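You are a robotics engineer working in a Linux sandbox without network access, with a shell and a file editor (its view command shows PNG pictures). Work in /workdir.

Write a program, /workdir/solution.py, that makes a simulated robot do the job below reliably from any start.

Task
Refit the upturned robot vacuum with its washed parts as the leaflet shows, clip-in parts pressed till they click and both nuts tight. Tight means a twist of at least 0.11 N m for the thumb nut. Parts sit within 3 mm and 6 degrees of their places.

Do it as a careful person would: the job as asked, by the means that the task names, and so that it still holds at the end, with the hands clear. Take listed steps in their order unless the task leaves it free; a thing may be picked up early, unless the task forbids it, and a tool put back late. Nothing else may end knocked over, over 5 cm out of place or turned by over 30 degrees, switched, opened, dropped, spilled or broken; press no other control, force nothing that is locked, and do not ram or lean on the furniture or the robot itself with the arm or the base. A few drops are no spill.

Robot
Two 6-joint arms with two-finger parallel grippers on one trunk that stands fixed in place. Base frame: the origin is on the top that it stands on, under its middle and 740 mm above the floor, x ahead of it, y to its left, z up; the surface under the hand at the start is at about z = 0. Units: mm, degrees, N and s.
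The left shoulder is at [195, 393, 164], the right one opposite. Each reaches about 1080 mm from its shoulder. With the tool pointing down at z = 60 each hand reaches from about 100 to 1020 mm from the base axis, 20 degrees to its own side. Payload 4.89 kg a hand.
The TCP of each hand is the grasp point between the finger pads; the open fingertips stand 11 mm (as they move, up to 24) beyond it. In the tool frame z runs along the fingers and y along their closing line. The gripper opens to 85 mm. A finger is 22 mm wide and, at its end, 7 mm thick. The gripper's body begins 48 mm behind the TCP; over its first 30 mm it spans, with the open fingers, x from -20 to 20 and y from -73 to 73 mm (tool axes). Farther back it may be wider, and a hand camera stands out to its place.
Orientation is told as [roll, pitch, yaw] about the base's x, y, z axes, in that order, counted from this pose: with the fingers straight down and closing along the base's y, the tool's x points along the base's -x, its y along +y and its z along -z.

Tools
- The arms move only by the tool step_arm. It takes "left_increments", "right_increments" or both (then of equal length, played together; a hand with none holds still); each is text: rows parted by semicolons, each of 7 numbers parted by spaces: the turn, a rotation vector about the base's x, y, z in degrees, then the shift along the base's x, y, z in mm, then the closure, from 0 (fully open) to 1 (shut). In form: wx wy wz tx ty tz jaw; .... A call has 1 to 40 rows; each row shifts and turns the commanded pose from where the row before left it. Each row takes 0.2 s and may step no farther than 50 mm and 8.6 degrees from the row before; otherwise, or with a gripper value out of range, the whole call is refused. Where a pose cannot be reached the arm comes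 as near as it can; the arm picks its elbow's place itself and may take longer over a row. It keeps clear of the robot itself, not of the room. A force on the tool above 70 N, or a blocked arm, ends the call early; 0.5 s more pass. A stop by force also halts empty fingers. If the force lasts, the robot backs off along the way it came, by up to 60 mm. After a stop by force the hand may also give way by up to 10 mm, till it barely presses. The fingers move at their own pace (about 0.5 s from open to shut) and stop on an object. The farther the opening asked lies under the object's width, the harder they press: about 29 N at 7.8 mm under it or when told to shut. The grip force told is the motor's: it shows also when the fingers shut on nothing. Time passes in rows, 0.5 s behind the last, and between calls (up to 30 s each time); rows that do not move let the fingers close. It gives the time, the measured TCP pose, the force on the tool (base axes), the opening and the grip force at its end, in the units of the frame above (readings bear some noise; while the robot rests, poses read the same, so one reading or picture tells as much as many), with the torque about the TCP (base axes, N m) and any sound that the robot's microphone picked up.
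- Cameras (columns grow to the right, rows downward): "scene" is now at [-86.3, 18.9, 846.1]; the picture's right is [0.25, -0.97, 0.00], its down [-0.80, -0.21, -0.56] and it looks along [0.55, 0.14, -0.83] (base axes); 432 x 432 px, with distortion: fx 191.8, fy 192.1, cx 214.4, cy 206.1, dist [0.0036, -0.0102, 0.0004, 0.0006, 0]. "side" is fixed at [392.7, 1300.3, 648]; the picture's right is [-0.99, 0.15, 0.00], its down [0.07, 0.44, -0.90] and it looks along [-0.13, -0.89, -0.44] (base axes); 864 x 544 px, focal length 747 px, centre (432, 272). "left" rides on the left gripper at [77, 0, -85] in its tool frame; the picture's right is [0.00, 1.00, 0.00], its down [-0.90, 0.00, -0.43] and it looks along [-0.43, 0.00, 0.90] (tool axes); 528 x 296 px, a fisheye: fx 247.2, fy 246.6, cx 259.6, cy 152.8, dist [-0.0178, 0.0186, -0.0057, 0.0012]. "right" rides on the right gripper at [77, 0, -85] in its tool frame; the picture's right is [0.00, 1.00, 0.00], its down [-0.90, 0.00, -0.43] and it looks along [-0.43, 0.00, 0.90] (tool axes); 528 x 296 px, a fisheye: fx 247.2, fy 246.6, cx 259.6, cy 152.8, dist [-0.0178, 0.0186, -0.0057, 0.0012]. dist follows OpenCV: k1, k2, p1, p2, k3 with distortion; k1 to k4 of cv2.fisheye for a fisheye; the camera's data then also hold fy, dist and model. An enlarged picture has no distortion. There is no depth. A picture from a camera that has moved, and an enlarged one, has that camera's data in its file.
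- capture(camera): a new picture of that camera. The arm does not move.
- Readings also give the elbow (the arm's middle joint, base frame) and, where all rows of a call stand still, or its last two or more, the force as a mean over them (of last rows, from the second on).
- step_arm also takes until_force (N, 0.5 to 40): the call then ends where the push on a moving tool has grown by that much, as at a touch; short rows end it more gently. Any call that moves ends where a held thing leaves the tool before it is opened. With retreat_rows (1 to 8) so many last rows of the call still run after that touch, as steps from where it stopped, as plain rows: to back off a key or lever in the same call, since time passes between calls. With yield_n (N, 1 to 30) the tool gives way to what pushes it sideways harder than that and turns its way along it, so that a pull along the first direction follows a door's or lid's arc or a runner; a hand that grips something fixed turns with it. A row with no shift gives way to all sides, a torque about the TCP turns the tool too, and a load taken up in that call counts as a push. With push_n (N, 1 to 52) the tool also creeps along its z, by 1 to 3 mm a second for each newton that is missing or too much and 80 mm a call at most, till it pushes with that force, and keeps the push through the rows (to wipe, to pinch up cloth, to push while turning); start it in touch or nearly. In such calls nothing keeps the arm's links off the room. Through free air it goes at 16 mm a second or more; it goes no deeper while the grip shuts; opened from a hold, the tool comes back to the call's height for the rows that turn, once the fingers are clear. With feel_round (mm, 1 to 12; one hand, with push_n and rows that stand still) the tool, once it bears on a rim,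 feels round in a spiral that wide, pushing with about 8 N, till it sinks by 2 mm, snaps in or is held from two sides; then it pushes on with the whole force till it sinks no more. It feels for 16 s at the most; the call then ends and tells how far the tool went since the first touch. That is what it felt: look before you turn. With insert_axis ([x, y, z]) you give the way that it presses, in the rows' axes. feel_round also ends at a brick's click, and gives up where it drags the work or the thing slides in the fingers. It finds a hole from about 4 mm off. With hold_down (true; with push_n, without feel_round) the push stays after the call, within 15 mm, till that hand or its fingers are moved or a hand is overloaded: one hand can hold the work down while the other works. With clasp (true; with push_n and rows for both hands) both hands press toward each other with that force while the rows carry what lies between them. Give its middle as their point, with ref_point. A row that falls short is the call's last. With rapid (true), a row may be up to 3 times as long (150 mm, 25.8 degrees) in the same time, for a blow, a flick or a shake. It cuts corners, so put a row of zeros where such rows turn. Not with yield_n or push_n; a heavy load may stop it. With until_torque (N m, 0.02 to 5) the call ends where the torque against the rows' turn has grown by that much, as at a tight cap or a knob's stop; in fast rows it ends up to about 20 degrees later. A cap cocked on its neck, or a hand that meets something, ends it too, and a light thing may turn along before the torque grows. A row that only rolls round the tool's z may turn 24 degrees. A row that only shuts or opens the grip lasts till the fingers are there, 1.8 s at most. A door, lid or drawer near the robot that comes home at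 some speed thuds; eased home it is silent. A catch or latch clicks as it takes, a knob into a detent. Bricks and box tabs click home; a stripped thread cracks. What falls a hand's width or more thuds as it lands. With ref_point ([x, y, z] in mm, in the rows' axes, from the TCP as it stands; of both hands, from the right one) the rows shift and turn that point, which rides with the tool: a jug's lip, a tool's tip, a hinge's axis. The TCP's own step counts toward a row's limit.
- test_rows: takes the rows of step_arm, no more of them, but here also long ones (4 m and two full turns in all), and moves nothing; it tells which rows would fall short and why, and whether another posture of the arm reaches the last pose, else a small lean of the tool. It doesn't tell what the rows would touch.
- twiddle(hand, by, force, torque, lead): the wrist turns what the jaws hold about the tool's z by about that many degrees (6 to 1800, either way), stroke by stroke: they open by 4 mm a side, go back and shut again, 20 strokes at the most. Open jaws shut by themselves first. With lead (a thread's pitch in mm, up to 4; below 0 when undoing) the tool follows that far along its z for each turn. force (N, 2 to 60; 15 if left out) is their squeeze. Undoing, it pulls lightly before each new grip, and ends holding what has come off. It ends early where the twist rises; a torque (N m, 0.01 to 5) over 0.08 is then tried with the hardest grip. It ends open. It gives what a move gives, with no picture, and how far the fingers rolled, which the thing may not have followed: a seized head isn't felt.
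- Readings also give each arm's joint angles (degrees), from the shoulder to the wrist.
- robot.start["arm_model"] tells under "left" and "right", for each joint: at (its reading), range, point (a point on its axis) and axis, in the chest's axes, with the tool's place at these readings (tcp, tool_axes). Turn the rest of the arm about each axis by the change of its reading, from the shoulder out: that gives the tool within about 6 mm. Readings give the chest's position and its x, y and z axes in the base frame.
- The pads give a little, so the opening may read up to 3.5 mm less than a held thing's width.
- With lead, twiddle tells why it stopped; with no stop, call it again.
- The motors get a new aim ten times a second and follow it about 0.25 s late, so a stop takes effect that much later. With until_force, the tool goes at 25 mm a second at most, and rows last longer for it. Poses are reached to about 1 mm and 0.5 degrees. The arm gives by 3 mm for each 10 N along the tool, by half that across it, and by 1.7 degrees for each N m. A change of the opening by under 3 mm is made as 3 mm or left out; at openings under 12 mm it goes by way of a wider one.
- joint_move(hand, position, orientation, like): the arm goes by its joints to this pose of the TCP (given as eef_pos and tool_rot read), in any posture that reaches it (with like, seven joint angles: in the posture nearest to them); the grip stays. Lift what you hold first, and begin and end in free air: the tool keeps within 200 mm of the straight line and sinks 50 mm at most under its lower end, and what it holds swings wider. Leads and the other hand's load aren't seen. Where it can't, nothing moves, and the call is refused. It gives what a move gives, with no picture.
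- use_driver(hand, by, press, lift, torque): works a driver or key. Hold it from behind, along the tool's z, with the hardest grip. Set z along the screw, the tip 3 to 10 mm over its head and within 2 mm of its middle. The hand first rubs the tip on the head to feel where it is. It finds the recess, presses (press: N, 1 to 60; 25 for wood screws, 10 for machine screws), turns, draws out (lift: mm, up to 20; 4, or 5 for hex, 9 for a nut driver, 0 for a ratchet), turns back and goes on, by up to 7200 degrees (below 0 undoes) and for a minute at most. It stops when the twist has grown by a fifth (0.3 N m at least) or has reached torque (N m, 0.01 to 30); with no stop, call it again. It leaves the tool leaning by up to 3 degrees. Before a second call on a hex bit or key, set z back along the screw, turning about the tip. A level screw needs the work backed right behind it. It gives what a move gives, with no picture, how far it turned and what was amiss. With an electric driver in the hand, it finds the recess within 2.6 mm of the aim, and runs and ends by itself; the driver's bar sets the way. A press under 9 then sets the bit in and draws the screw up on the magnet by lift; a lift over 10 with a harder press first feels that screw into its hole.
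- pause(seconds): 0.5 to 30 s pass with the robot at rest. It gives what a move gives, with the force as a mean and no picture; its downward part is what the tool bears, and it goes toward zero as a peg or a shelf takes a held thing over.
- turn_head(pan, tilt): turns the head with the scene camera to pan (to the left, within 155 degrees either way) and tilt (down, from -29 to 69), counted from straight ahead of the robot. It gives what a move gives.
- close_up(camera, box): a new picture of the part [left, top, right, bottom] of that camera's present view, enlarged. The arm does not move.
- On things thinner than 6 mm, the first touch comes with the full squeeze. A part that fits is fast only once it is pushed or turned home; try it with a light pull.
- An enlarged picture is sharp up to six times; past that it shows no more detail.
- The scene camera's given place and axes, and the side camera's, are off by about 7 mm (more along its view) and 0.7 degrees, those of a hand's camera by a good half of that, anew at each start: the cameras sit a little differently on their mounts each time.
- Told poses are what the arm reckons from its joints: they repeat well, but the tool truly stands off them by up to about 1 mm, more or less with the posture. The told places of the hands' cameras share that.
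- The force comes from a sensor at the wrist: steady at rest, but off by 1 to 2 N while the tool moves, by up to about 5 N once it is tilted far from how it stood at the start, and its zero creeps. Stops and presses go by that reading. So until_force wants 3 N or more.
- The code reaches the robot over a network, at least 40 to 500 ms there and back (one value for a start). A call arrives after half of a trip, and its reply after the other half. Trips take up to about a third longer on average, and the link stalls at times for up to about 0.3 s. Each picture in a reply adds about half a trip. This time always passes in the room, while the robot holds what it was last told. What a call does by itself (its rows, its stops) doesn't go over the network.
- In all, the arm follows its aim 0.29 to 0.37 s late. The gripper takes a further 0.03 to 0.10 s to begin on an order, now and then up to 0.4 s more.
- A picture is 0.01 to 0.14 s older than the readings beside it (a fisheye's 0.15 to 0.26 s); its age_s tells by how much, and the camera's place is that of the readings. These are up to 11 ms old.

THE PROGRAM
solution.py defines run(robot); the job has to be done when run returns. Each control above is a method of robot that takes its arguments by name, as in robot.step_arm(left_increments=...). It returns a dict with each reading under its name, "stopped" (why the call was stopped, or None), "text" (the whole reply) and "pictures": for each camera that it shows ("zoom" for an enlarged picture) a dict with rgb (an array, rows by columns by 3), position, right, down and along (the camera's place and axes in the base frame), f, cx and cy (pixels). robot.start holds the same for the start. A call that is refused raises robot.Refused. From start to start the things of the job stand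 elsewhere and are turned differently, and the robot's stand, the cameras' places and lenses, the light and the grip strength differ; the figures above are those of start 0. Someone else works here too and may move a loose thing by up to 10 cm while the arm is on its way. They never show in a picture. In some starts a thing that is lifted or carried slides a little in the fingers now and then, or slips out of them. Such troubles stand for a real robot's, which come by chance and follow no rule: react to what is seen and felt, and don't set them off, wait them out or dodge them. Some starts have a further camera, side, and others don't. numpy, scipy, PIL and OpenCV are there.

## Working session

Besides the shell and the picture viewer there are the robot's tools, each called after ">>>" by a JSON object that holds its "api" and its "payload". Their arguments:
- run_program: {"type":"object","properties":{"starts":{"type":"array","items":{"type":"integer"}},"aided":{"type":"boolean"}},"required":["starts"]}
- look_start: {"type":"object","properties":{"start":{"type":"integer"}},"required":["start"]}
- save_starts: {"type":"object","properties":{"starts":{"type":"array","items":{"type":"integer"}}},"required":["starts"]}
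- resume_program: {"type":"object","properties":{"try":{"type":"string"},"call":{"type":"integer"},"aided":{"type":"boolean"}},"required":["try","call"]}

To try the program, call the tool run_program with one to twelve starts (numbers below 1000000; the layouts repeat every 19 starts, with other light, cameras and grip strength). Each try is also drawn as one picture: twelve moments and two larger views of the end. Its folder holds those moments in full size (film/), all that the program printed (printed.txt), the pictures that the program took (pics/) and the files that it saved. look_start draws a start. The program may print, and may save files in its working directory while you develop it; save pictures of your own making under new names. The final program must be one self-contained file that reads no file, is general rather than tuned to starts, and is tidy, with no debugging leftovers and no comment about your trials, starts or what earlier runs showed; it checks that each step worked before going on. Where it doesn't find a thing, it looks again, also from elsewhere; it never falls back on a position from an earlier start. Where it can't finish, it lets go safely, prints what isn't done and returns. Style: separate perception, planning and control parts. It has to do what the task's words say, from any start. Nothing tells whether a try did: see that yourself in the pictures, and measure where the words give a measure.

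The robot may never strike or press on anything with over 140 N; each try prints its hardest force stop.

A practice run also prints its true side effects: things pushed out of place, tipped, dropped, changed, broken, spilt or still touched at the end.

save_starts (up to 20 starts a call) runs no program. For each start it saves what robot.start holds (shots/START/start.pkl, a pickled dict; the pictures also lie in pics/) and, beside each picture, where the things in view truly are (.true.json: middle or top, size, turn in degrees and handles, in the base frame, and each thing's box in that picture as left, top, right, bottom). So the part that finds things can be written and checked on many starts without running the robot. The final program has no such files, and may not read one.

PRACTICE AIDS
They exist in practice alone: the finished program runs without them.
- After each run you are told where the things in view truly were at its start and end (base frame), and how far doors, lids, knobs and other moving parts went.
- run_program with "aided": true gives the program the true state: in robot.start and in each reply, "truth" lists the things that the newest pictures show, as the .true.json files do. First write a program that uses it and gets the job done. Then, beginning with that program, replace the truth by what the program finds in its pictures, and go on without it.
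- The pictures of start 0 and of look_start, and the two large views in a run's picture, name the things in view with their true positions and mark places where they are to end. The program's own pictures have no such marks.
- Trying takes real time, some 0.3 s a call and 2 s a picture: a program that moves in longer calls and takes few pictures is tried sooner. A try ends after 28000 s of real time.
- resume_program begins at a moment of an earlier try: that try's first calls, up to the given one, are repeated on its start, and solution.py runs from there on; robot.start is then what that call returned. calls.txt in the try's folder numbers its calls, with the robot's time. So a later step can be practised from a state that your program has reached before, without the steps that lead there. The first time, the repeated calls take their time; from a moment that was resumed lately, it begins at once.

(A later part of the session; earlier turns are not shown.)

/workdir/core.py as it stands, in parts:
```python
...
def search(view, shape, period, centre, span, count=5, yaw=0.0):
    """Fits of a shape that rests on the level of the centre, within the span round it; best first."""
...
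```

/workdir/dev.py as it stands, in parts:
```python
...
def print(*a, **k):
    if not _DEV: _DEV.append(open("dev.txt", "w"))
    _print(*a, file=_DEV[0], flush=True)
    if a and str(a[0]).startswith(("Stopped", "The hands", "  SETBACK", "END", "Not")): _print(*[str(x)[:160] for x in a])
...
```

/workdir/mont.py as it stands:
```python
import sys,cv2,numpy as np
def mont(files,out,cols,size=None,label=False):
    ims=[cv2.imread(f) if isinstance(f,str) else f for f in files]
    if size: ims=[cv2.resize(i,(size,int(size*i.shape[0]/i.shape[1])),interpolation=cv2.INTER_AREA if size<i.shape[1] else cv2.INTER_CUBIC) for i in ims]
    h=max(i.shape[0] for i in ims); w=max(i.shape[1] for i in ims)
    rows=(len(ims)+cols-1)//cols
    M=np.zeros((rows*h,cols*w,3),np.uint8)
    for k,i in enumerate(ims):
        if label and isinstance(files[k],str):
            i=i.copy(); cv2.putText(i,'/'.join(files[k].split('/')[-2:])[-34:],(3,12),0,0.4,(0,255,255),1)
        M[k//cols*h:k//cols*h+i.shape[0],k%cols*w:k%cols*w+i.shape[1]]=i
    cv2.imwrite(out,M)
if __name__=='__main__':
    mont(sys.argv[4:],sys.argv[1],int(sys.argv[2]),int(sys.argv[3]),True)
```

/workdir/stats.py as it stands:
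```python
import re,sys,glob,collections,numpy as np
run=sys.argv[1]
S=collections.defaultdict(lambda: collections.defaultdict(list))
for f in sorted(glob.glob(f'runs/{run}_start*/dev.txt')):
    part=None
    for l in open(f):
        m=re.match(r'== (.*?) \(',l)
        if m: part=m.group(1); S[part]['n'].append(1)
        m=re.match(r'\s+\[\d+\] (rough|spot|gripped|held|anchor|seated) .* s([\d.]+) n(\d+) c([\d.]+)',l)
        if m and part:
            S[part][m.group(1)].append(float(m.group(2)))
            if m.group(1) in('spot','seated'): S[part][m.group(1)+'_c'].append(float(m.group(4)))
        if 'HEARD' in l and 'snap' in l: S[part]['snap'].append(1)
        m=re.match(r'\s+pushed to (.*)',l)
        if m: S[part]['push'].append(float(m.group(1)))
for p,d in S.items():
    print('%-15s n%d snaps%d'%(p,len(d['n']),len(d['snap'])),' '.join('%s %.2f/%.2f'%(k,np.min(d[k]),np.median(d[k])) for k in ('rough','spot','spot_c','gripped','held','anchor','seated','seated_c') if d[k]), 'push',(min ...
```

```bash
cd /workdir && grep -l "out of reach" runs/0[12]*/log.txt; for f in $(grep -l "out of reach" runs/020*/log.txt); do echo $f; grep -n -B5 -A4 "out of reach, approached" $f | sed -E 's/\| (right|left)_(wrist|grip|mean)[^|]*//g' | cut -c1-700 | head -40; done
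```

```text
runs/020_start20/log.txt
runs/020_start24/log.txt
runs/020_start20/log.txt
1461-#731 test_rows {'right_increments': '0.0 -0.0 0.0 0.0 0.0 38.6 0.000; -0.0 0.0 44.9 -72.4 314.0 50.9 0.000; -0.0 -0.0 44.9 -72.4 314.0 51.0 0.000'}
1462-   -> every row is in reach
1463-#732 step_arm {'right_increments': '23 rows .. 0.0 -0.0 0.000; -0.0 -0.0 0.0 -0.0 -0.0 -0.0 0.000'}
1464-   -> time: 1347.4 | right_eef_pos: [362.6, 378.1, 268.0] | right_tool_rot: [0.7, 0.0, -0.4] | right_joint angles: [60.1, 63.4, 0.0, 3.4, 67.4, 89.7, 60.5] | right_elbow: [243.0, -87.0, 354.8] | right joints allow a turn about the tool's z of: [0.0, 0.0]
1465-#733 step_arm {'right_increments': '-0.7 -0.0 0.0 0.0 1.6 0.9 0.000; 0.0 0.0 -0.0 0.0 -0.0 0.0 0.000'}
1466:   -> time: 1348.3 | right_eef_pos: [362.6, 378.1, 268.0] | right_tool_rot: [0.7, 0.0, 0.1] | right_joint angles: [60.1, 63.4, 0.0, 3.5, 67.4, 89.7, 60.0] | right_elbow: [243.0, -87.0, 354.8] | right hand out of reach, approached as far as the arm can: row 1 (row 1: joint 3 at its end (1 is at the shoulder); short by 4.0 mm and 1.0 degrees) | right joints allow a turn about the tool's z of: [110.0, -230.0]
1467-#734 step_arm {'right_increments': '-0.7 -0.0 0.0 0.0 1.6 0.9 0.000; 0.0 0.0 0.0 0.0 -0.0 0.0 0.000'}
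1468-   -> time: 1349.5 | right_eef_pos: [361.7, 377.8, 267.7] | right_tool_rot: [0.6, 0.0, 0.1] | right_joint angles: [60.2, 62.7, 0.0, 4.8, 68.0, 89.7, 60.1] | right_elbow: [242.1, -88.9, 358.8] | right joints allow a turn about the tool's z of: [110.0, -230.0]
1469-#735 close_up {'camera': 'right', 'box': [83, 0, 434, 295]}
1470-   -> 1.02 times; it has an f, cx and cy of its own
--
1815-#908 test_rows {'right_increments': '0.0 -0.0 -0.0 0.0 0.0 38.6 0.000; 0.0 -0.0 44.7 -72.2 314.1 50.9 0.000; 0.1 0.0 44.6 -72.2 314.1 51.0 0.000'}
1816-   -> every row is in reach
1817-#909 step_arm {'right_increments': '23 rows .. -0.0 -0.0 0.000; -0.0 0.0 0.0 -0.0 -0.0 -0.0 0.000'}
1818-   -> time: 1689.9 | right_eef_pos: [362.7, 377.9, 267.7] | right_tool_rot: [0.5, -0.1, 0.4] | right_joint angles: [60.2, 64.2, 0.0, 1.7, 66.4, 89.9, 59.8] | right_elbow: [244.0, -85.0, 348.9] | right joints allow a turn about the tool's z of: [0.0, 0.0]
1819-#910 step_arm {'right_increments': '-0.5 0.0 -0.4 0.0 1.8 1.2 0.000; 0.0 -0.0 -0.0 0.0 -0.0 -0.0 0.000'}
1820:   -> time: 1690.8 | right_eef_pos: [362.9, 377.9, 267.8] | right_tool_rot: [0.5, -0.2, 0.4] | right_joint angles: [60.1, 64.2, 0.0, 1.7, 66.4, 89.9, 59.8] | right_elbow: [244.0, -85.0, 348.9] | right hand out of reach, approached as far as the arm can: row 1 (row 1: joint 3 at its end (1 is at the shoulder); short by 4.0 mm and 1.0 degrees) | right joints allow a turn about the tool's z of: [110.0, -230.0]
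1821-#911 step_arm {'right_increments': '-0.5 0.0 -0.4 0.0 1.8 1.1 0.000; 0.0 -0.0 -0.0 0.0 -0.0 -0.0 0.000'}
1822-   -> time: 1692.0 | right_eef_pos: [361.9, 377.3, 268.2] | right_tool_rot: [0.3, -0.4, -0.1] | right_joint angles: [60.3, 64.4, 0.0, 1.2, 66.0, 90.2, 60.4] | right_elbow: [244.1, -84.1, 347.9] | right joints allow a turn about the tool's z of: [0.0, 0.0]
1823-#912 close_up {'camera': 'right', 'box': [84, 0, 436, 295]}
1824-   -> 1.02 times; it has an f, cx and cy of its own
runs/020_start24/log.txt
183-#92 test_rows {'right_increments': '-0.0 -0.0 -0.0 0.0 0.0 62.3 0.000; -4.9 -1.2 30.5 57.4 19.6 34.1 0.000; -3.6 -3.5 30.5 57.4 19.6 34.1 0.000; -1.3 -4.8 30.5 57.4 19.6 34.1 0.000'}
184-   -> every row is in reach
185-#93 step_arm {'right_increments': '16 rows .. 0.0 0.0 0.0 0.000; 0.0 -0.0 -0.0 0.0 0.0 0.0 0.000'}
186-   -> time: 184.8 | right_eef_pos: [362.6, 377.0, 267.9] | right_tool_rot: [0.4, -0.2, -0.1] | right_joint angles: [60.1, 63.0, 0.0, 4.2, 67.6, 89.9, 60.3] | right_elbow: [242.1, -87.9, 357.1] | right joints allow a turn about the tool's z of: [0.0, 0.0]
187-#94 step_arm {'right_increments': '-0.4 0.0 0.0 1.5 2.0 1.4 0.000; -0.0 -0.0 0.0 -0.0 0.0 0.0 0.000'}
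188:   -> time: 186.0 | right_eef_pos: [362.6, 377.0, 268.1] | right_tool_rot: [0.4, -0.2, -0.1] | right_joint angles: [60.1, 63.0, 0.0, 4.2, 67.7, 89.9, 60.3] | right_elbow: [242.1, -87.9, 357.1] | right hand out of reach, approached as far as the arm can: row 1 (row 1: joint 3 at its end (1 is at the shoulder); short by 5.0 mm and 1.0 degrees) | right joints allow a turn about the tool's z of: [110.0, -230.0]
189-#95 step_arm {'right_increments': '-0.4 0.0 0.0 1.5 2.0 1.2 0.000; -0.0 -0.0 0.0 -0.0 0.0 0.0 0.000'}
190-   -> time: 187.5 | right_eef_pos: [363.7, 377.1, 267.9] | right_tool_rot: [0.5, -0.2, -0.1] | right_joint angles: [60.1, 63.5, 0.0, 3.1, 67.1, 89.9, 60.2] | right_elbow: [244.1, -86.9, 353.9] | right joints allow a turn about the tool's z of: [0.0, 0.0]
191-#96 close_up {'camera': 'right', 'box': [83, 0, 435, 295]}
192-   -> 1.02 times; it has an f, cx and cy of its own
--
257-#129 test_rows {'right_increments': '5 rows .. .0 -53.0 0.835; -0.0 -0.0 -0.0 61.9 -1.5 3.0 0.835'}
258-   -> right hand would fall short: row 1 (row 1: joint 3 at its end (1 is at the shoulder); short by 101.0 mm and 24.0 degrees; another posture of the arm reaches the last pose)
259-#130 test_rows {'right_increments': '3.9 14.6 -29.8 -145.7 94.9 -102.3 0.835; 0.0 0.0 -0.0 -0.0 -0.0 -70.9 0.835; 0.0 0.0 -0.0 -0.0 -0.0 -53.0 0.835; 0.0 0.0 -0.0 61.9 -1.5 3.0 0.835'}
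260-   -> every row is in reach
261-#131 step_arm {'right_increments': '11 rows .. -0.0 -0.0 0.835; 0.0 0.0 -0.0 -0.0 -0.0 -0.0 0.835'}
262:   -> time: 202.4 | right_eef_pos: [363.5, 377.0, 268.7] | right_tool_rot: [0.5, -0.2, 0.3] | right_joint angles: [60.1, 64.0, 0.0, 2.1, 66.6, 89.9, 59.8] | right_elbow: [244.0, -85.9, 351.0] | right hand out of reach, approached as far as the arm can: row 1 (row 1: joint 3 at its end (1 is at the shoulder); short by 34.0 mm and 6.0 degrees) | right joints allow a turn about the tool's z of: [110.0, -230.0]
263-#132 close_up {'camera': 'right', 'box': [37, 0, 479, 295]}
264-   -> 0.68 times; it has an f, cx and cy of its own
265-#133 step_arm {'right_increments': '0.0 0.0 0.0 0.0 0.0 0.0 0.735; 0.0 0.0 0.0 0.0 0.0 0.0 0.735'}
266-   -> time: 204.4 | right_eef_pos: [363.5, 377.0, 268.7] | right_tool_rot: [0.5, -0.2, 0.3] | right_joint angles: [60.1, 64.0, 0.0, 2.1, 66.6, 89.9, 59.8] | right_elbow: [244.0, -85.9, 351.0] | right joints allow a turn about the tool's z of: [110.0, -230.0]
```

View /workdir/start0/pics/000_scene.png

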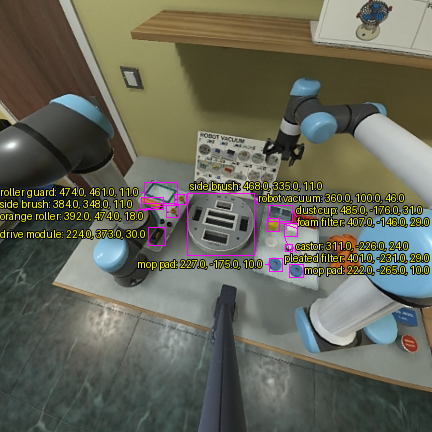

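View /workdir/start0/pics/000_side.png

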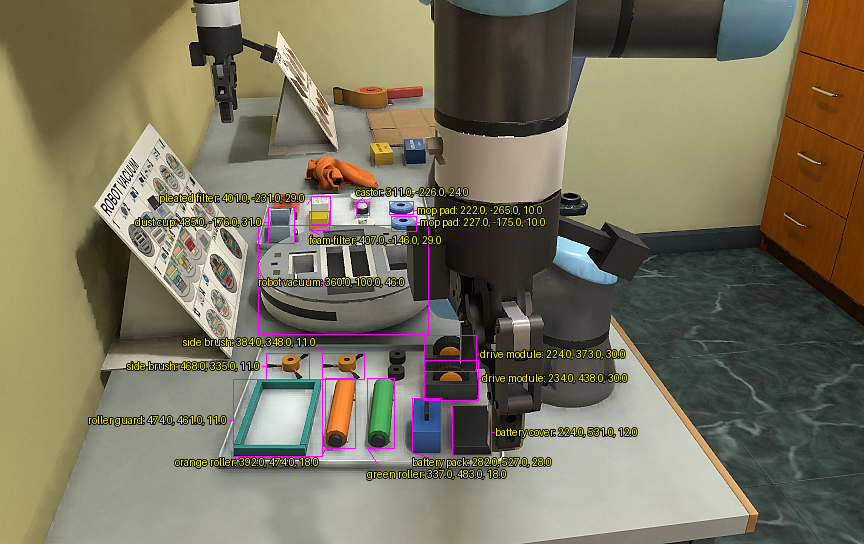

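```bash
cd /workdir && python3 - <<'E'
import re,glob
for f in sorted(glob.glob('runs/020_start*/log.txt')):
    rec=[]
    for l in open(f):
        m=re.search(r'(left|right)_eef_pos: (\[.*?\]).*_tool_rot: (\[.*?\]).*joint angles: \[(.*?)\]',l)
        if m: rec.append((float(m.group(4).split(',')[3]),m.group(1),m.group(2),m.group(3)))
    rec.sort(); print(f, rec[0], '| max', rec[-1][:3])
E
grep -h -A12 "^== drive module (0, -112" runs/020_start32/dev.txt | head -40 | cut -c1-160
```

```text
runs/020_start19/log.txt (22.4, 'right', '[223.0, 523.2, 104.5]', '[0.2, 15.0, -99.4]') | max (153.5, 'right', '[306.8, -305.7, 54.6]')
runs/020_start20/log.txt (1.2, 'right', '[361.9, 377.3, 268.2]', '[0.3, -0.4, -0.1]') | max (155.4, 'left', '[326.8, 457.6, 36.2]')
runs/020_start21/log.txt (19.0, 'right', '[215.6, 527.4, 105.1]', '[0.2, 15.0, -87.6]') | max (156.7, 'right', '[239.7, -223.7, 27.3]')
runs/020_start23/log.txt (22.6, 'right', '[405.3, 338.6, 269.0]', '[-0.3, 0.0, 89.7]') | max (151.9, 'left', '[355.7, 399.7, 36.8]')
runs/020_start24/log.txt (2.1, 'right', '[363.5, 377.0, 268.7]', '[0.5, -0.2, 0.3]') | max (155.9, 'left', '[324.7, 459.0, 37.3]')
runs/020_start27/log.txt (41.1, 'right', '[271.3, 397.5, 138.4]', '[-0.1, 0.1, 86.0]') | max (155.1, 'right', '[317.7, -403.2, 54.4]')
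runs/020_start29/log.txt (13.9, 'right', '[338.8, 381.0, 168.3]', '[-0.1, 20.0, 0.1]') | max (139.5, 'right', '[260.6, -163.7, 127.8]')
runs/020_start32/log.txt (13.5, 'right', '[340.0, 380.6, 166.8]', '[-0.3, 20.1, -0.1]') | max (136.0, 'left', '[470.5, 447.2, 32.2]')
runs/020_start34/log.txt (19.7, 'right', '[259.2, 444.4, 136.9]', '[0.1, 0.2, -83.8]') | max (156.6, 'left', '[320.7, 417.5, 36.8]')
runs/020_start35/log.txt (38.5, 'right', '[387.0, 373.8, 108.7]', '[0.0, -0.1, -85.8]') | max (154.9, 'right', '[319.7, -405.4, 54.6]')
runs/020_start36/log.txt (40.2, 'right', '[274.4, 400.0, 138.3]', '[-0.2, -0.1, 87.1]') | max (155.7, 'right', '[311.3, -392.1, 54.5]')
runs/020_start37/log.txt (15.7, 'right', '[203.6, 446.0, 131.7]', '[-0.1, 14.9, 0.3]') | max (154.5, 'right', '[271.9, -264.7, 54.1]')
== drive module (0, -112, 39.4) #155 t=311
  [30] rough drive module [234.4 247.2   4.9  -0.4] tilt 0.2 s0.90 n94 c0.74
  [31] spot drive module [239.8 247.4   4.7   0.4] tilt 0.0 s0.89 n109 c0.55
  grip by right yaw 0 lean 0 #163
  [32] gripped drive module [239.9 247.7   4.7   0.7] tilt 0.1 s0.81 n48 c0.34
   width 18.0 grip 24.9 vs expected [-0.13 -0.34 -0.03  0.01 -0.01 -0.17]
  STOPPED #169 stopped in row 5 (right hand): the held thing left the tool; the commanded pose is now the measured one
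  SETBACK in line_up #169: the drive module slipped out of the fingers
  RECOVER [ 259.4  193.7  165.4 -179.4] t=350.0
  [33] trouble [0. 0. 0. 0.] tilt 0.0 s0.00 n0 c1.00
== drive module (0, -112, 39.4) #171 t=351
  [-] rough drive module nothing
  survey left ((array([55.,  0.,  0.]), 370),) #171
  [35] rough drive module [237.5 316.    3.9   0.5] tilt 0.1 s0.76 n87 c0.80
  [36] spot drive module [239.2 315.5   4.8   0.5] tilt 0.0 s0.81 n100 c0.77
  grip by right yaw 0 lean 0 #180
    feel 5 True #181 [-0.2 -0.2 16.3 -0.2 -0.   0. ] [0.9, -0.9, 1.6] 28.4
  GRIP FAILED #182 [-0.1 -0.3 71.7 -0.1 -0.   0. ] [0.6, -0.9, -0.3] 28.4
  [37] spot drive module [239.4 315.5   4.6   0.5] tilt 0.0 s0.85 n106 c0.79
  grip by right yaw 0 lean 0 #186
    feel 5 True #187 [-0.4  0.1 16.5 -0.2 -0.   0. ] [0.5, -0.9, 1.9] 28.4
  GRIP FAILED #188 [-0.3 -0.  71.7 -0.1 -0.   0. ] [0.6, -1.0, -0.3] 28.4
  [38] spot drive module [239.3 315.6   4.5   0.5] tilt 0.0 s0.83 n104 c0.77
--
== drive module (0, -112, 39.4) #227 t=422
  [45] rough drive module [225.6 266.4   4.5 178.9] tilt 0.0 s0.47 n58 c0.79
  survey left ((array([55.,  0.,  0.]), 370),) #227
  [46] rough drive module [237.6 316.8   3.9   0.5] tilt 0.1 s0.78 n93 c0.78
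  [47] spot drive module [239.5 315.8   4.7   0.5] tilt 0.0 s0.83 n103 c0.77
  grip by right yaw 1 lean 0 #236
    feel 5 True #237 [ 0.4  0.5 15.5 -0.1 -0.  -0. ] [0.6, -0.7, 1.8] 28.4
  GRIP FAILED #238 [ 0.3  0.3 72.   0.1  0.  -0. ] [0.2, -0.9, -0.1] 28.4
  [48] spot drive module [239.6 316.    4.7   0.5] tilt 0.0 s0.82 n103 c0.78
  grip by right yaw 0 lean 0 #242
    feel 5 True #243 [ 0.7  0.7 15.2  0.   0.   0. ] [0.0, -1.0, 1.2] 28.4
  GRIP FAILED #244 [ 0.5  0.1 72.2  0.1  0.   0. ] [0.2, -0.7, -0.3] 28.4
  [49] spot drive module [239.6 316.    4.7   0.5] tilt 0.1 s0.80 n100 c0.78
--
== drive module (0, -112, 39.4) #283 t=494
  [56] rough drive module [225.4 257.7   4.2 177. ] tilt 0.0 s0.49 n55 c0.74
```

```bash
cd /workdir && for f in $(grep -l "left the tool" runs/01[5-9]*/log.txt runs/020*/log.txt); do echo "== $f"; grep -B4 "left the tool" $f | sed -E 's/\| (right|left)(_elbow|_joint| joints|_wrist_torque|_tool_rot)[^|]*//g' | cut -c1-420 | grep -v -E "test_rows|every row|close_up|times; it" | head -8; done
```

```text
== runs/017_start0/log.txt
   -> time: 121.8 | left_eef_pos: [360.3, 100.0, 120.5] | left_wrist_force: [0.7, 0.3, 0.2] | left_grip_width: 77.8 | left_grip_force: 0.1 
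#58 step_arm {'left_increments': '16 rows .. 0 -0.0 -1.5 0.094; 0.0 0.0 0.0 0.0 -0.0 -1.5 0.094', 'until_force': 6}
   -> time: 125.8 | left_eef_pos: [360.8, 99.5, 90.1] | left_wrist_force: [0.2, 0.4, 1.5] | left_grip_width: 78.8 | left_grip_force: 0.6 | stopped in row 16 (left hand): the force on the tool changed by as much as was asked; the commanded pose now lies on the row's line, as far along as the tool got
#59 step_arm {'left_increments': '22 rows .. .0 0.0 -1.0 0.094; 0.0 0.0 -0.0 0.0 0.0 -1.0 0.094', 'until_force': 40}
   -> time: 126.4 | left_eef_pos: [360.9, 99.8, 90.6] | left_wrist_force: [0.9, -0.3, 2.2] | left_grip_width: 77.8 | left_grip_force: 0.1 | stopped in row 1 (left hand): the held thing left the tool; the commanded pose is now the measured one
--
   -> time: 239.3 | right_eef_pos: [449.7, 11.8, 104.9] | right_wrist_force: [0.3, 0.1, 0.9] | right_grip_width: 11.9 | right_grip_force: 0.1 | stopped in row 15 (right hand): the force on the tool changed by as much as was asked; the commanded pose now lies on the row's line, as far along as the tool got
#120 step_arm {'right_increments': '20 rows .. 0.0 0.0 -1.0 0.859; 0.0 0.0 0.0 0.0 0.0 -1.0 0.859', 'until_force': 40}
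== runs/018_start10/log.txt
#283 step_arm {'right_increments': '17 rows .. .0 0.0 -3.0 0.459; -0.0 0.0 -0.0 0.0 0.0 0.0 0.459', 'until_force': 5}
   -> time: 539.5 | right_eef_pos: [424.6, -224.9, 67.4] | right_wrist_force: [0.2, -0.2, 0.7] | right_grip_width: 46.4 | right_grip_force: 0.2 | stops so far: 1, the hardest at 78 N
#284 step_arm {'right_increments': '0.0 0.0 0.0 0.0 0.0 0.0 0.682; 0.0 0.0 0.0 0.0 0.0 0.0 0.682'}
   -> time: 541.2 | right_eef_pos: [424.6, -224.9, 67.8] | right_wrist_force: [-0.1, -0.5, 1.6] | right_mean force: [-0.21, -0.46, 1.77] | right_grip_width: 28.7 | right_grip_force: 5.8 | stops so far: 1, the hardest at 78 N | stopped in row 2 (right hand): the held thing left the tool; the commanded pose is now the measured one
#286 step_arm {'right_increments': '5 rows .. 0 0.0 0.0 0.0 0.682; 0.0 0.0 0.0 0.0 0.0 0.0 0.682'}
   -> time: 542.5 | right_eef_pos: [424.0, -225.0, 85.9] | right_wrist_force: [0.3, -0.7, -0.1] | right_grip_width: 28.4 | right_grip_force: 0.0 | stops so far: 1, the hardest at 78 N | stopped in row 3 (right hand): the held thing left the tool; the commanded pose is now the measured one
== runs/018_start11/log.txt
   -> time: 398.9 | left_eef_pos: [360.6, 149.8, 91.6] | left_wrist_force: [-0.1, -0.2, 1.6] | left_grip_width: 77.6 | left_grip_force: 0.3 | stopped in row 13 (left hand): the force on the tool changed by as much as was asked; the commanded pose now lies on the row's line, as far along as the tool got
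#179 step_arm {'left_increments': '22 rows .. .0 0.0 -1.0 0.094; -0.0 0.0 0.0 0.0 0.0 -1.0 0.094', 'until_force': 40}
   -> time: 403.5 | left_eef_pos: [360.9, 149.5, 91.4] | left_wrist_force: [-1.1, 0.4, 6.9] | left_grip_width: 74.4 | left_grip_force: 3.5 | heard: snap | stopped in row 18 (left hand): the force on the tool changed by as much as was asked; the commanded pose now lies on the row's line, as far along as the tool got
#180 step_arm {'left_increments': '6 rows ..  0.0 0.0 0.0 0.094; -0.0 0.0 0.0 0.0 0.0 0.0 0.094'}
   -> time: 404.8 | left_eef_pos: [360.4, 149.4, 107.9] | left_wrist_force: [-0.6, -0.5, 0.0] | left_grip_width: 77.2 | left_grip_force: 0.2 | stopped in row 3 (left hand): the held thing left the tool; the commanded pose is now the measured one
== runs/018_start13/log.txt
   -> time: 512.4 | right_eef_pos: [483.4, -278.9, 86.6] | right_wrist_force: [-0.3, -0.2, -1.1] | right_mean force: [-0.31, -0.07, -1.13] | right_grip_width: 5.9 | right_grip_force: 28.5 
#260 step_arm {'right_increments': '16 rows .. .0 0.0 -0.0 1.000; 0.0 0.0 0.0 -0.0 0.0 -0.0 1.000'}
   -> time: 514.4 | right_eef_pos: [442.2, -222.9, 174.8] | right_wrist_force: [0.0, 0.4, -0.4] | right_grip_width: 0.0 | right_grip_force: 22.1 | stopped in row 6 (right hand): the held thing left the tool; the commanded pose is now the measured one
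== runs/018_start18/log.txt
   -> time: 608.5 | right_eef_pos: [211.3, 123.0, 110.0] | right_wrist_force: [0.2, 0.2, -0.5] | right_grip_width: 36.0 | right_grip_force: 30.3 
#352 step_arm {'right_increments': '5 rows .. 0 -0.0 0.0 0.682; -0.0 0.0 0.0 -0.0 -0.0 0.0 0.682'}
   -> time: 610.5 | right_eef_pos: [211.8, 142.5, 181.2] | right_wrist_force: [0.1, 0.2, -0.4] | right_mean force: [0.0, 0.5, -0.4] | right_grip_width: 25.2 | right_grip_force: 0.2 | stopped in row 5 (right hand): the held thing left the tool; the commanded pose is now the measured one
== runs/018_start2/log.txt
   -> time: 440.0 | left_eef_pos: [360.0, 149.8, 90.7] | left_wrist_force: [0.7, -0.6, 0.4] | left_grip_width: 80.1 | left_grip_force: 0.0 | stopped in row 14 (left hand): the force on the tool changed by as much as was asked; the commanded pose now lies on the row's line, as far along as the tool got
#193 step_arm {'left_increments': '22 rows .. .0 0.0 -1.0 0.094; -0.0 0.0 0.0 0.0 0.0 -1.0 0.094', 'until_force': 40}
   -> time: 445.1 | left_eef_pos: [361.7, 149.6, 90.6] | left_wrist_force: [1.4, 2.0, 12.3] | left_grip_width: 75.2 | left_grip_force: 4.9 | heard: snap | stopped in row 21 (left hand): the force on the tool changed by as much as was asked; the commanded pose now lies on the row's line, as far along as the tool got
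#194 step_arm {'left_increments': '6 rows ..  0.0 0.0 0.0 0.094; -0.0 0.0 0.0 0.0 0.0 0.0 0.094'}
   -> time: 446.5 | left_eef_pos: [359.6, 150.1, 105.4] | left_wrist_force: [0.0, 0.0, 0.3] | left_grip_width: 77.7 | left_grip_force: 0.1 | stopped in row 3 (left hand): the held thing left the tool; the commanded pose is now the measured one
--
   -> time: 847.4 | right_eef_pos: [266.6, 127.6, 149.7] | right_wrist_force: [0.1, -0.5, 0.0] | right_grip_width: 36.1 | right_grip_force: 29.1 
#386 step_arm {'right_increments': '0.0 -0.0 -0.0 0.0 0.0 0.7 0.682; 0.0 0.0 0.0 0.0 0.0 -0.0 0.682'}
== runs/018_start5/log.txt
#327 step_arm {'right_increments': '17 rows .. 0.0 -3.0 0.459; -0.0 -0.0 0.0 -0.0 -0.0 -0.0 0.459', 'until_force': 5}
   -> time: 600.0 | right_eef_pos: [412.5, -130.8, 67.9] | right_wrist_force: [0.1, -0.4, 0.8] | right_grip_width: 46.3 | right_grip_force: 0.1 
#328 step_arm {'right_increments': '0.0 0.0 0.0 0.0 0.0 0.0 0.682; 0.0 0.0 0.0 0.0 0.0 0.0 0.682'}
   -> time: 601.8 | right_eef_pos: [412.6, -130.9, 68.7] | right_wrist_force: [-0.4, 0.0, 1.7] | right_mean force: [-0.15, -0.21, 1.5] | right_grip_width: 30.4 | right_grip_force: 10.5 | stopped in row 2 (right hand): the held thing left the tool; the commanded pose is now the measured one
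== runs/018_start8/log.txt
   -> time: 370.6 | right_eef_pos: [237.4, 310.1, 77.0] | right_wrist_force: [-0.1, -0.8, -1.3] | right_mean force: [-0.19, -0.7, -1.06] | right_grip_width: 18.0 | right_grip_force: 29.9 
#192 step_arm {'right_increments': '19 rows .. 0.0 -0.0 0.894; -0.0 -0.0 -0.0 -0.0 0.0 -0.0 0.894'}
   -> time: 372.5 | right_eef_pos: [266.9, 222.7, 164.6] | right_wrist_force: [-0.4, -0.7, 0.0] | right_grip_width: 9.6 | right_grip_force: 0.1 | heard: thud | stopped in row 6 (right hand): the held thing left the tool; the commanded pose is now the measured one
== runs/018_start9/log.txt
   -> time: 339.4 | left_eef_pos: [360.7, -0.0, 91.3] | left_wrist_force: [-0.1, -0.7, 2.2] | left_grip_width: 77.3 | left_grip_force: 0.0 | stopped in row 15 (left hand): the force on the tool changed by as much as was asked; the commanded pose now lies on the row's line, as far along as the tool got
#188 step_arm {'left_increments': '22 rows .. 0.0 0.0 -1.0 0.094; 0.0 0.0 0.0 0.0 0.0 -1.0 0.094', 'until_force': 40}
   -> time: 344.6 | left_eef_pos: [361.5, -0.4, 90.8] | left_wrist_force: [-0.9, 1.2, 11.0] | left_grip_width: 74.9 | left_grip_force: 3.9 | heard: snap | stopped in row 22 (left hand): the force on the tool changed by as much as was asked; the commanded pose now lies on the row's line, as far along as the tool got
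#189 step_arm {'left_increments': '6 rows .. 0 0.0 0.0 0.0 0.094; 0.0 0.0 0.0 0.0 0.0 0.0 0.094'}
   -> time: 345.7 | left_eef_pos: [360.4, 0.9, 107.3] | left_wrist_force: [0.4, 0.2, 0.3] | left_grip_width: 77.5 | left_grip_force: 0.0 | stopped in row 3 (left hand): the held thing left the tool; the commanded pose is now the measured one
--
#306 step_arm {'right_increments': '17 rows ..  -0.0 -3.0 0.459; -0.0 0.0 0.0 0.0 -0.0 -0.0 0.459', 'until_force': 5}
   -> time: 564.7 | right_eef_pos: [406.6, -255.3, 67.6] | right_wrist_force: [0.4, 0.5, 0.2] | right_grip_width: 46.3 | right_grip_force: 0.2 
== runs/019_start33/log.txt
   -> time: 360.5 | left_eef_pos: [360.4, -0.7, 91.7] | left_wrist_force: [-1.1, -0.4, 2.7] | left_grip_width: 77.7 | left_grip_force: 0.5 | stopped in row 13 (left hand): the force on the tool changed by as much as was asked; the commanded pose now lies on the row's line, as far along as the tool got
#180 step_arm {'left_increments': '25 rows .. 0.0 0.0 -1.0 0.094; 0.0 0.0 0.0 0.0 0.0 -1.0 0.094', 'until_force': 38}
   -> time: 365.1 | left_eef_pos: [361.1, -0.6, 91.4] | left_wrist_force: [0.3, -0.1, 5.9] | left_grip_width: 75.7 | left_grip_force: 3.8 | heard: snap | stopped in row 20 (left hand): the force on the tool changed by as much as was asked; the commanded pose now lies on the row's line, as far along as the tool got
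#181 step_arm {'left_increments': '6 rows .. 0 0.0 0.0 0.0 0.094; 0.0 0.0 0.0 0.0 0.0 0.0 0.094'}
   -> time: 366.1 | left_eef_pos: [359.8, -0.5, 105.5] | left_wrist_force: [-0.5, -0.6, 0.2] | left_grip_width: 77.7 | left_grip_force: 0.2 | stopped in row 3 (left hand): the held thing left the tool; the commanded pose is now the measured one
== runs/020_start21/log.txt
   -> time: 399.9 | left_eef_pos: [361.2, 149.6, 91.4] | left_wrist_force: [0.4, -0.1, 2.0] | left_grip_width: 77.6 | left_grip_force: 0.1 | stopped in row 13 (left hand): the force on the tool changed by as much as was asked; the commanded pose now lies on the row's line, as far along as the tool got
#197 step_arm {'left_increments': '25 rows .. 0.0 0.0 -1.0 0.094; 0.0 0.0 0.0 0.0 0.0 -1.0 0.094', 'until_force': 38}
   -> time: 404.6 | left_eef_pos: [362.6, 149.7, 90.5] | left_wrist_force: [0.8, 2.0, 10.8] | left_grip_width: 76.0 | left_grip_force: 3.8 | heard: snap | stopped in row 21 (left hand): the force on the tool changed by as much as was asked; the commanded pose now lies on the row's line, as far along as the tool got
#198 step_arm {'left_increments': '6 rows .. 0 0.0 0.0 0.0 0.094; 0.0 0.0 0.0 0.0 0.0 0.0 0.094'}
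   -> time: 405.6 | left_eef_pos: [360.9, 149.6, 105.4] | left_wrist_force: [0.0, 0.3, 0.2] | left_grip_width: 77.6 | left_grip_force: 0.0 | stopped in row 3 (left hand): the held thing left the tool; the commanded pose is now the measured one
== runs/020_start23/log.txt
   -> time: 352.3 | left_eef_pos: [310.4, 49.9, 91.2] | left_wrist_force: [0.6, 0.4, 1.3] | left_grip_width: 77.5 | left_grip_force: 0.2 | stopped in row 13 (left hand): the force on the tool changed by as much as was asked; the commanded pose now lies on the row's line, as far along as the tool got
#191 step_arm {'left_increments': '25 rows .. .0 0.0 -1.0 0.094; -0.0 0.0 0.0 0.0 0.0 -0.9 0.094', 'until_force': 38}
   -> time: 356.8 | left_eef_pos: [311.5, 50.0, 91.1] | left_wrist_force: [1.9, 2.0, 6.4] | left_grip_width: 73.9 | left_grip_force: 3.0 | heard: snap | stopped in row 19 (left hand): the force on the tool changed by as much as was asked; the commanded pose now lies on the row's line, as far along as the tool got
#192 step_arm {'left_increments': '6 rows ..  0.0 0.0 0.0 0.094; -0.0 0.0 0.0 0.0 0.0 0.0 0.094'}
   -> time: 357.9 | left_eef_pos: [309.8, 50.3, 107.5] | left_wrist_force: [0.2, 0.6, -0.3] | left_grip_width: 77.1 | left_grip_force: 0.0 | stopped in row 3 (left hand): the held thing left the tool; the commanded pose is now the measured one
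== runs/020_start24/log.txt
   -> time: 88.7 | right_eef_pos: [262.6, 489.2, 87.9] | right_wrist_force: [0.3, -0.2, -2.0] | right_grip_width: 6.1 | right_grip_force: 37.7 
#41 step_arm {'right_increments': '29 rows .. .0 -0.0 0.0 1.000; 0.0 0.0 -0.0 0.0 -0.0 0.0 1.000'}
   -> time: 90.8 | right_eef_pos: [268.5, 476.6, 174.7] | right_wrist_force: [-0.1, 0.2, 0.5] | right_grip_width: 0.0 | right_grip_force: 31.5 | stopped in row 4 (right hand): the held thing left the tool; the commanded pose is now the measured one
--
   -> time: 491.5 | left_eef_pos: [360.3, 100.0, 90.9] | left_wrist_force: [0.9, -0.1, 1.8] | left_grip_width: 77.3 | left_grip_force: 0.2 | stopped in row 14 (left hand): the force on the tool changed by as much as was asked; the commanded pose now lies on the row's line, as far along as the tool got
#281 step_arm {'left_increments': '25 rows .. .0 0.0 -1.0 0.094; 0.0 0.0 -0.0 0.0 0.0 -1.0 0.094', 'until_force': 38}
   -> time: 495.5 | left_eef_pos: [361.7, 99.8, 89.9] | left_wrist_force: [3.2, 1.5, 9.3] | left_grip_width: 76.4 | left_grip_force: 4.1 | heard: snap | stopped in row 16 (left hand): the force on the tool changed by as much as was asked; the commanded pose now lies on the row's line, as far along as the tool got
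#282 step_arm {'left_increments': '6 rows ..  0.0 0.0 0.0 0.094; 0.0 0.0 -0.0 0.0 0.0 0.0 0.094'}
== runs/020_start27/log.txt
   -> time: 335.2 | left_eef_pos: [361.0, 1.0, 91.2] | left_wrist_force: [-0.4, 0.2, 1.9] | left_grip_width: 77.6 | left_grip_force: 0.5 | stopped in row 13 (left hand): the force on the tool changed by as much as was asked; the commanded pose now lies on the row's line, as far along as the tool got
#163 step_arm {'left_increments': '25 rows .. 0.0 0.0 -1.0 0.094; 0.0 0.0 0.0 0.0 0.0 -1.0 0.094', 'until_force': 38}
   -> time: 340.1 | left_eef_pos: [361.4, 0.9, 90.0] | left_wrist_force: [-0.2, 2.0, 10.6] | left_grip_width: 76.8 | left_grip_force: 3.8 | heard: snap | stopped in row 21 (left hand): the force on the tool changed by as much as was asked; the commanded pose now lies on the row's line, as far along as the tool got
#164 step_arm {'left_increments': '6 rows .. 0 0.0 0.0 0.0 0.094; 0.0 0.0 0.0 0.0 0.0 0.0 0.094'}
   -> time: 341.1 | left_eef_pos: [360.8, 1.2, 104.5] | left_wrist_force: [-0.2, 0.2, 0.1] | left_grip_width: 78.0 | left_grip_force: 0.1 | stopped in row 3 (left hand): the held thing left the tool; the commanded pose is now the measured one
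== runs/020_start29/log.txt
   -> time: 344.6 | left_eef_pos: [334.2, 0.7, 90.8] | left_wrist_force: [-0.1, 0.9, 1.2] | left_grip_width: 77.6 | left_grip_force: 0.3 | stopped in row 14 (left hand): the force on the tool changed by as much as was asked; the commanded pose now lies on the row's line, as far along as the tool got
#151 step_arm {'left_increments': '25 rows .. 0 0.0 -0.9 0.094; -0.0 0.0 -0.0 0.0 0.0 -1.0 0.094', 'until_force': 38}
   -> time: 348.5 | left_eef_pos: [335.5, 0.5, 90.4] | left_wrist_force: [1.6, 1.7, 8.8] | left_grip_width: 75.2 | left_grip_force: 5.5 | heard: snap | stopped in row 16 (left hand): the force on the tool changed by as much as was asked; the commanded pose now lies on the row's line, as far along as the tool got
#152 step_arm {'left_increments': '6 rows .. 0.0 0.0 0.0 0.094; -0.0 0.0 -0.0 0.0 0.0 0.0 0.094'}
   -> time: 349.8 | left_eef_pos: [334.3, 0.4, 105.7] | left_wrist_force: [-0.2, 1.3, -0.5] | left_grip_width: 77.2 | left_grip_force: 0.0 | stopped in row 3 (left hand): the held thing left the tool; the commanded pose is now the measured one
== runs/020_start32/log.txt
   -> time: 348.3 | right_eef_pos: [239.8, 247.5, 77.9] | right_wrist_force: [0.4, -0.8, -1.4] | right_grip_width: 18.0 | right_grip_force: 24.7 
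#169 step_arm {'right_increments': '17 rows .. -0.0 -0.0 0.894; 0.0 0.0 -0.0 -0.0 -0.0 -0.0 0.894'}
   -> time: 350.0 | right_eef_pos: [259.4, 193.7, 165.4] | right_wrist_force: [0.5, -0.9, 0.4] | right_grip_width: 9.6 | right_grip_force: 0.0 | stopped in row 5 (right hand): the held thing left the tool; the commanded pose is now the measured one
== runs/020_start36/log.txt
   -> time: 357.8 | left_eef_pos: [356.5, -2.6, 92.0] | left_wrist_force: [-1.0, 0.0, 1.2] | left_grip_width: 77.2 | left_grip_force: 0.1 | stopped in row 13 (left hand): the force on the tool changed by as much as was asked; the commanded pose now lies on the row's line, as far along as the tool got
#174 step_arm {'left_increments': '26 rows .. .0 0.0 -1.0 0.094; 0.0 -0.0 0.0 0.0 0.0 -1.0 0.094', 'until_force': 38}
   -> time: 363.0 | left_eef_pos: [357.4, -3.1, 90.4] | left_wrist_force: [-0.7, 2.0, 9.5] | left_grip_width: 76.9 | left_grip_force: 4.1 | heard: snap | stopped in row 23 (left hand): the force on the tool changed by as much as was asked; the commanded pose now lies on the row's line, as far along as the tool got
#175 step_arm {'left_increments': '6 rows .. 0.0 0.0 0.0 0.094; 0.0 -0.0 -0.0 0.0 0.0 0.0 0.094'}
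   -> time: 364.2 | left_eef_pos: [355.8, -3.0, 106.3] | left_wrist_force: [-0.8, 0.2, -1.5] | left_grip_width: 78.4 | left_grip_force: 0.2 | stopped in row 3 (left hand): the held thing left the tool; the commanded pose is now the measured one
== runs/020_start37/log.txt
   -> time: 350.7 | left_eef_pos: [305.2, 149.3, 91.1] | left_wrist_force: [0.1, 0.0, 1.4] | left_grip_width: 77.7 | left_grip_force: 0.7 | stopped in row 13 (left hand): the force on the tool changed by as much as was asked; the commanded pose now lies on the row's line, as far along as the tool got
#191 step_arm {'left_increments': '25 rows .. 0.0 0.0 -0.9 0.094; 0.0 0.0 0.0 0.0 0.0 -1.0 0.094', 'until_force': 38}
   -> time: 355.1 | left_eef_pos: [306.7, 149.4, 90.7] | left_wrist_force: [1.0, 2.5, 6.0] | left_grip_width: 75.2 | left_grip_force: 2.5 | heard: snap | stopped in row 19 (left hand): the force on the tool changed by as much as was asked; the commanded pose now lies on the row's line, as far along as the tool got
#192 step_arm {'left_increments': '6 rows .. 0 0.0 0.0 0.0 0.094; 0.0 0.0 0.0 0.0 0.0 0.0 0.094'}
   -> time: 356.0 | left_eef_pos: [305.5, 149.8, 103.6] | left_wrist_force: [-0.2, 0.6, -0.6] | left_grip_width: 77.7 | left_grip_force: 0.0 | stopped in row 3 (left hand): the held thing left the tool; the commanded pose is now the measured one
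```

```bash
cd /workdir && cp -r src src_v3 && python3 stats.py 020 | cut -c1-230; grep -n "times;" runs/020_start32/log.txt | head -5; grep -B1 -A1 -E "^#(17[0-9]|180) " runs/020_start32/log.txt | cut -c1-200 | grep "^#"; sed -n 165,182p runs/020_start32/calls.txt
```

```text
battery pack    n13 snaps0 rough 0.85/0.92 spot 0.94/0.99 spot_c 0.33/0.54 gripped 0.94/0.97 held 0.92/0.99 anchor 0.93/0.97 seated 0.79/0.84 seated_c 0.14/0.31 push (-0.5, 0.9)
battery cover   n13 snaps12 rough 0.61/0.79 spot 0.80/0.99 spot_c 0.71/0.78 gripped 1.00/1.00 held 0.94/1.00 anchor 0.93/0.96 push (0.0, 0.0)
green roller    n12 snaps0 rough 0.59/0.89 spot 0.92/0.94 spot_c 0.63/0.81 gripped 0.90/0.94 held 0.83/0.93 anchor 0.90/0.96 seated 0.74/0.95 seated_c 0.86/0.89 push (-0.5, 0.4)
orange roller   n12 snaps0 rough 0.57/0.83 spot 0.90/0.95 spot_c 0.65/0.70 gripped 0.93/0.94 held 0.85/0.91 anchor 0.88/0.95 seated 0.86/0.95 seated_c 0.83/0.86 push (-0.5, 0.2)
roller guard    n12 snaps12 rough 0.70/0.84 spot 0.90/0.94 spot_c 0.75/0.83 gripped 0.84/0.89 held 0.88/0.95 anchor 0.84/0.91 push (-2.9, 1.0)
drive module    n32 snaps23 rough 0.30/0.52 spot 0.68/0.85 spot_c 0.48/0.77 gripped 0.74/0.84 held 0.74/0.84 anchor 0.83/0.91 push 
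dust cup        n11 snaps0 rough 0.33/0.69 spot 0.95/0.97 spot_c 0.46/0.59 gripped 0.92/0.94 held 0.92/0.94 anchor 0.90/0.92 seated 0.94/0.96 seated_c 0.81/0.91 push (-0.7, 0.5)
pleated filter  n11 snaps0 rough 0.82/0.92 spot 0.75/0.96 spot_c 0.48/0.73 gripped 0.86/0.98 held 0.88/0.92 anchor 0.89/0.92 seated 1.00/1.00 seated_c 0.72/0.78 push (0.7, 1.3)
foam filter     n21 snaps0 rough 0.42/0.71 spot 0.71/0.83 spot_c 0.42/0.73 gripped 0.94/0.99 held 0.93/1.00 anchor 0.90/0.93 seated 1.00/1.00 seated_c 0.61/0.70 push (-5.1, 1.1)
dust lid        n9 snaps9 rough 0.55/0.72 spot 0.70/0.98 spot_c 0.52/0.71 gripped 0.83/0.99 held 0.91/0.97 anchor 0.82/0.89 push (-0.3, -0.3)
castor          n9 snaps9 rough 0.79/0.87 spot 0.95/0.96 spot_c 0.40/0.61 gripped 0.92/0.94 held 0.90/0.96 anchor 0.85/0.90 push 
side brush      n20 snaps0 rough 0.69/0.94 spot 0.93/0.99 spot_c 0.30/0.47 gripped 0.88/0.97 held 0.86/0.94 anchor 0.82/0.89 seated 0.91/0.95 seated_c 0.59/0.71 push (-0.8, 0.4)
thumb nut       n18 snaps0 rough 0.62/0.87 spot 0.78/0.94 spot_c 0.29/0.44 gripped 0.86/0.94 held 0.90/0.94 anchor 0.84/0.90 push (-0.8, 0.2)
mop disc        n18 snaps18 rough 0.53/0.79 spot 0.84/0.90 spot_c 0.63/0.84 gripped 0.86/0.92 held 0.92/0.96 anchor 0.83/0.90 push 
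mop pad         n18 snaps0 rough 0.64/0.73 spot 0.81/0.86 spot_c 0.64/0.76 gripped 0.74/0.79 held 0.73/0.80 anchor 0.85/0.91 seated 0.67/0.82 seated_c 0.32/0.54 push (0.8, 2.0)
6:   -> 1.02 times; it has an f, cx and cy of its own
16:   -> 1.02 times; it has an f, cx and cy of its own
22:   -> 0.89 times; it has an f, cx and cy of its own
28:   -> 1.31 times; it has an f, cx and cy of its own
34:   -> 1.67 times; it has an f, cx and cy of its own
#170 close_up {'camera': 'right', 'box': [39, 0, 480, 295]}
#171 step_arm {'right_increments': '0.0 0.0 0.0 0.0 0.0 0.0 0.793; 0.0 0.0 0.0 0.0 0.0 0.0 0.793'}
#172 test_rows {'right_increments': '0.0 0.0 0.0 0.0 0.0 1.5 0.000; -0.3 19.9 -0.5 197.9 186.9 99.9 0.000'}
#173 test_rows {'right_increments': '0.0 0.0 0.0 0.0 0.0 1.5 0.000; -0.2 -0.1 -0.5 104.9 186.9 102.0 0.000'}
#174 test_rows {'right_increments': '0.0 0.0 0.0 0.0 0.0 1.5 0.000; -0.1 -0.1 44.8 72.5 72.9 51.0 0.000; 0.0 -0.1 44.7 72.4 73.0 51.0 0.000'}
#175 step_arm {'right_increments': '15 rows .. 0.0 -0.0 0.0 0.000; 0.0 0.0 0.0 0.0 -0.0 0.0 0.000'}
#176 close_up {'camera': 'right', 'box': [83, 0, 434, 295]}
#177 test_rows {'right_increments': '5 rows .. 0.0 -72.0 0.671; 0.0 -0.0 -0.0 0.0 0.0 108.0 0.671'}
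#178 step_arm {'right_increments': '16 rows .. 0 0.0 -0.0 0.294; -0.0 0.0 -0.0 0.0 0.0 -0.0 0.294'}
#179 close_up {'camera': 'right', 'box': [169, 45, 350, 226]}
#180 test_rows {'right_increments': '-0.0 0.1 -0.0 1.8 -0.5 -16.2 0.671; -0.0 -0.0 -0.0 -0.0 0.0 -55.0 0.671'}
165 346.5 s step_arm
166 346.5 s close_up
167 348.3 s step_arm
168 348.4 s test_rows
169 350.0 s step_arm
170 350.1 s close_up
171 351.4 s step_arm
172 351.4 s test_rows
173 351.5 s test_rows
174 351.6 s test_rows
175 355.3 s step_arm
176 355.3 s close_up
177 357.4 s test_rows
178 361.4 s step_arm
179 361.4 s close_up
180 361.8 s test_rows
181 365.1 s step_arm
182 367.1 s step_arm
```

```bash
cd /workdir && ls runs/020_start32/pics | wc -l; python3 mont.py /tmp/m.png 3 560 runs/020_start32/n033.jpg runs/020_start32/n035.jpg runs/020_start32/n036.jpg runs/020_start32/n045.jpg runs/020_start32/n056.jpg runs/020_start32/n070.jpg; grep -E "^  \[" runs/020_start32/dev.txt | tail -32 | cut -c1-110
```

```text
870
  [395] rough drive module [ 512.8 -266.1    4.1   97.5] tilt 0.0 s0.50 n48 c0.49
  [396] rough drive module [225.6 257.9   4.2   1.3] tilt 0.0 s0.52 n65 c0.76
  [397] rough drive module [225.6 257.9   4.2   1.3] tilt 0.0 s0.52 n65 c0.76
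  [398] rough drive module [ 487.4 -247.5    4.1   89. ] tilt 0.0 s0.58 n61 c0.32
  [399] rough drive module [ 432.9 -225.4    4.3  174.1] tilt 0.0 s0.51 n37 c0.40
  [400] rough drive module [ 432.9 -225.4    4.3  174.1] tilt 0.0 s0.51 n37 c0.40
  [401] rough drive module [ 485.3 -220.5    4.2   -1.5] tilt 0.1 s0.75 n71 c0.28
  [402] MISSED drive module [246.3 264.5   4.3 179.9] tilt 0.0 s0.50 n57 c0.62
  [403] rough drive module [ 485.3 -220.5    4.2   -1.5] tilt 0.1 s0.75 n71 c0.28
  [404] rough drive module [225.8 257.9   4.2   1.2] tilt 0.0 s0.52 n65 c0.77
  [405] rough drive module [225.8 257.9   4.2   1.2] tilt 0.0 s0.52 n65 c0.77
  [406] rough drive module [ 502.6 -248.2    4.1   89.1] tilt 0.0 s0.58 n60 c0.37
  [407] rough drive module [238.6 260.    4.5   0.5] tilt 0.0 s0.36 n31 c0.92
  [408] rough drive module [ 433.  -225.6    4.3   -0.4] tilt 0.1 s0.44 n32 c0.44
  [409] rough drive module [ 511.2 -249.6    4.5   84.3] tilt 0.0 s0.49 n47 c0.46
  [410] MISSED drive module [243.3 257.6   4.5   0.6] tilt 0.0 s0.42 n52 c0.73
  [411] rough drive module [ 511.2 -249.6    4.5   84.3] tilt 0.0 s0.49 n47 c0.46
  [412] rough drive module [225.9 257.8   4.2   1.3] tilt 0.0 s0.54 n67 c0.78
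  [413] rough drive module [225.9 257.8   4.2   1.3] tilt 0.0 s0.54 n67 c0.78
  [414] rough drive module [242.7 259.3   4.4   2.4] tilt 0.0 s0.37 n32 c0.92
  [415] rough drive module [242.7 259.3   4.4   2.4] tilt 0.0 s0.37 n32 c0.92
  [416] rough drive module [ 432.2 -221.7    4.2  167. ] tilt 0.0 s0.30 n22 c0.49
  [417] rough drive module [ 507.6 -271.     4.4   88.9] tilt 0.0 s0.54 n51 c0.47
  [418] MISSED drive module [244.1 257.8   4.5   0.5] tilt 0.1 s0.46 n57 c0.68
  [419] rough drive module [ 507.6 -271.     4.4   88.9] tilt 0.0 s0.54 n51 c0.47
  [420] rough drive module [225.5 257.6   4.3   1.5] tilt 0.1 s0.52 n65 c0.75
  [421] rough drive module [225.5 257.6   4.3   1.5] tilt 0.1 s0.52 n65 c0.75
  [422] rough drive module [201.4 249.2   4.3  89.1] tilt 0.0 s0.41 n42 c0.62
  [423] rough drive module [201.4 249.2   4.3  89.1] tilt 0.0 s0.41 n42 c0.62
  [424] rough drive module [ 430.3 -220.7    4.2    3.3] tilt 0.0 s0.47 n38 c0.38
  [425] rough drive module [ 507.9 -271.3    4.4   88.9] tilt 0.0 s0.51 n49 c0.44
  [426] MISSED drive module [243.8 258.    4.5   0.5] tilt 0.0 s0.40 n49 c0.73
```

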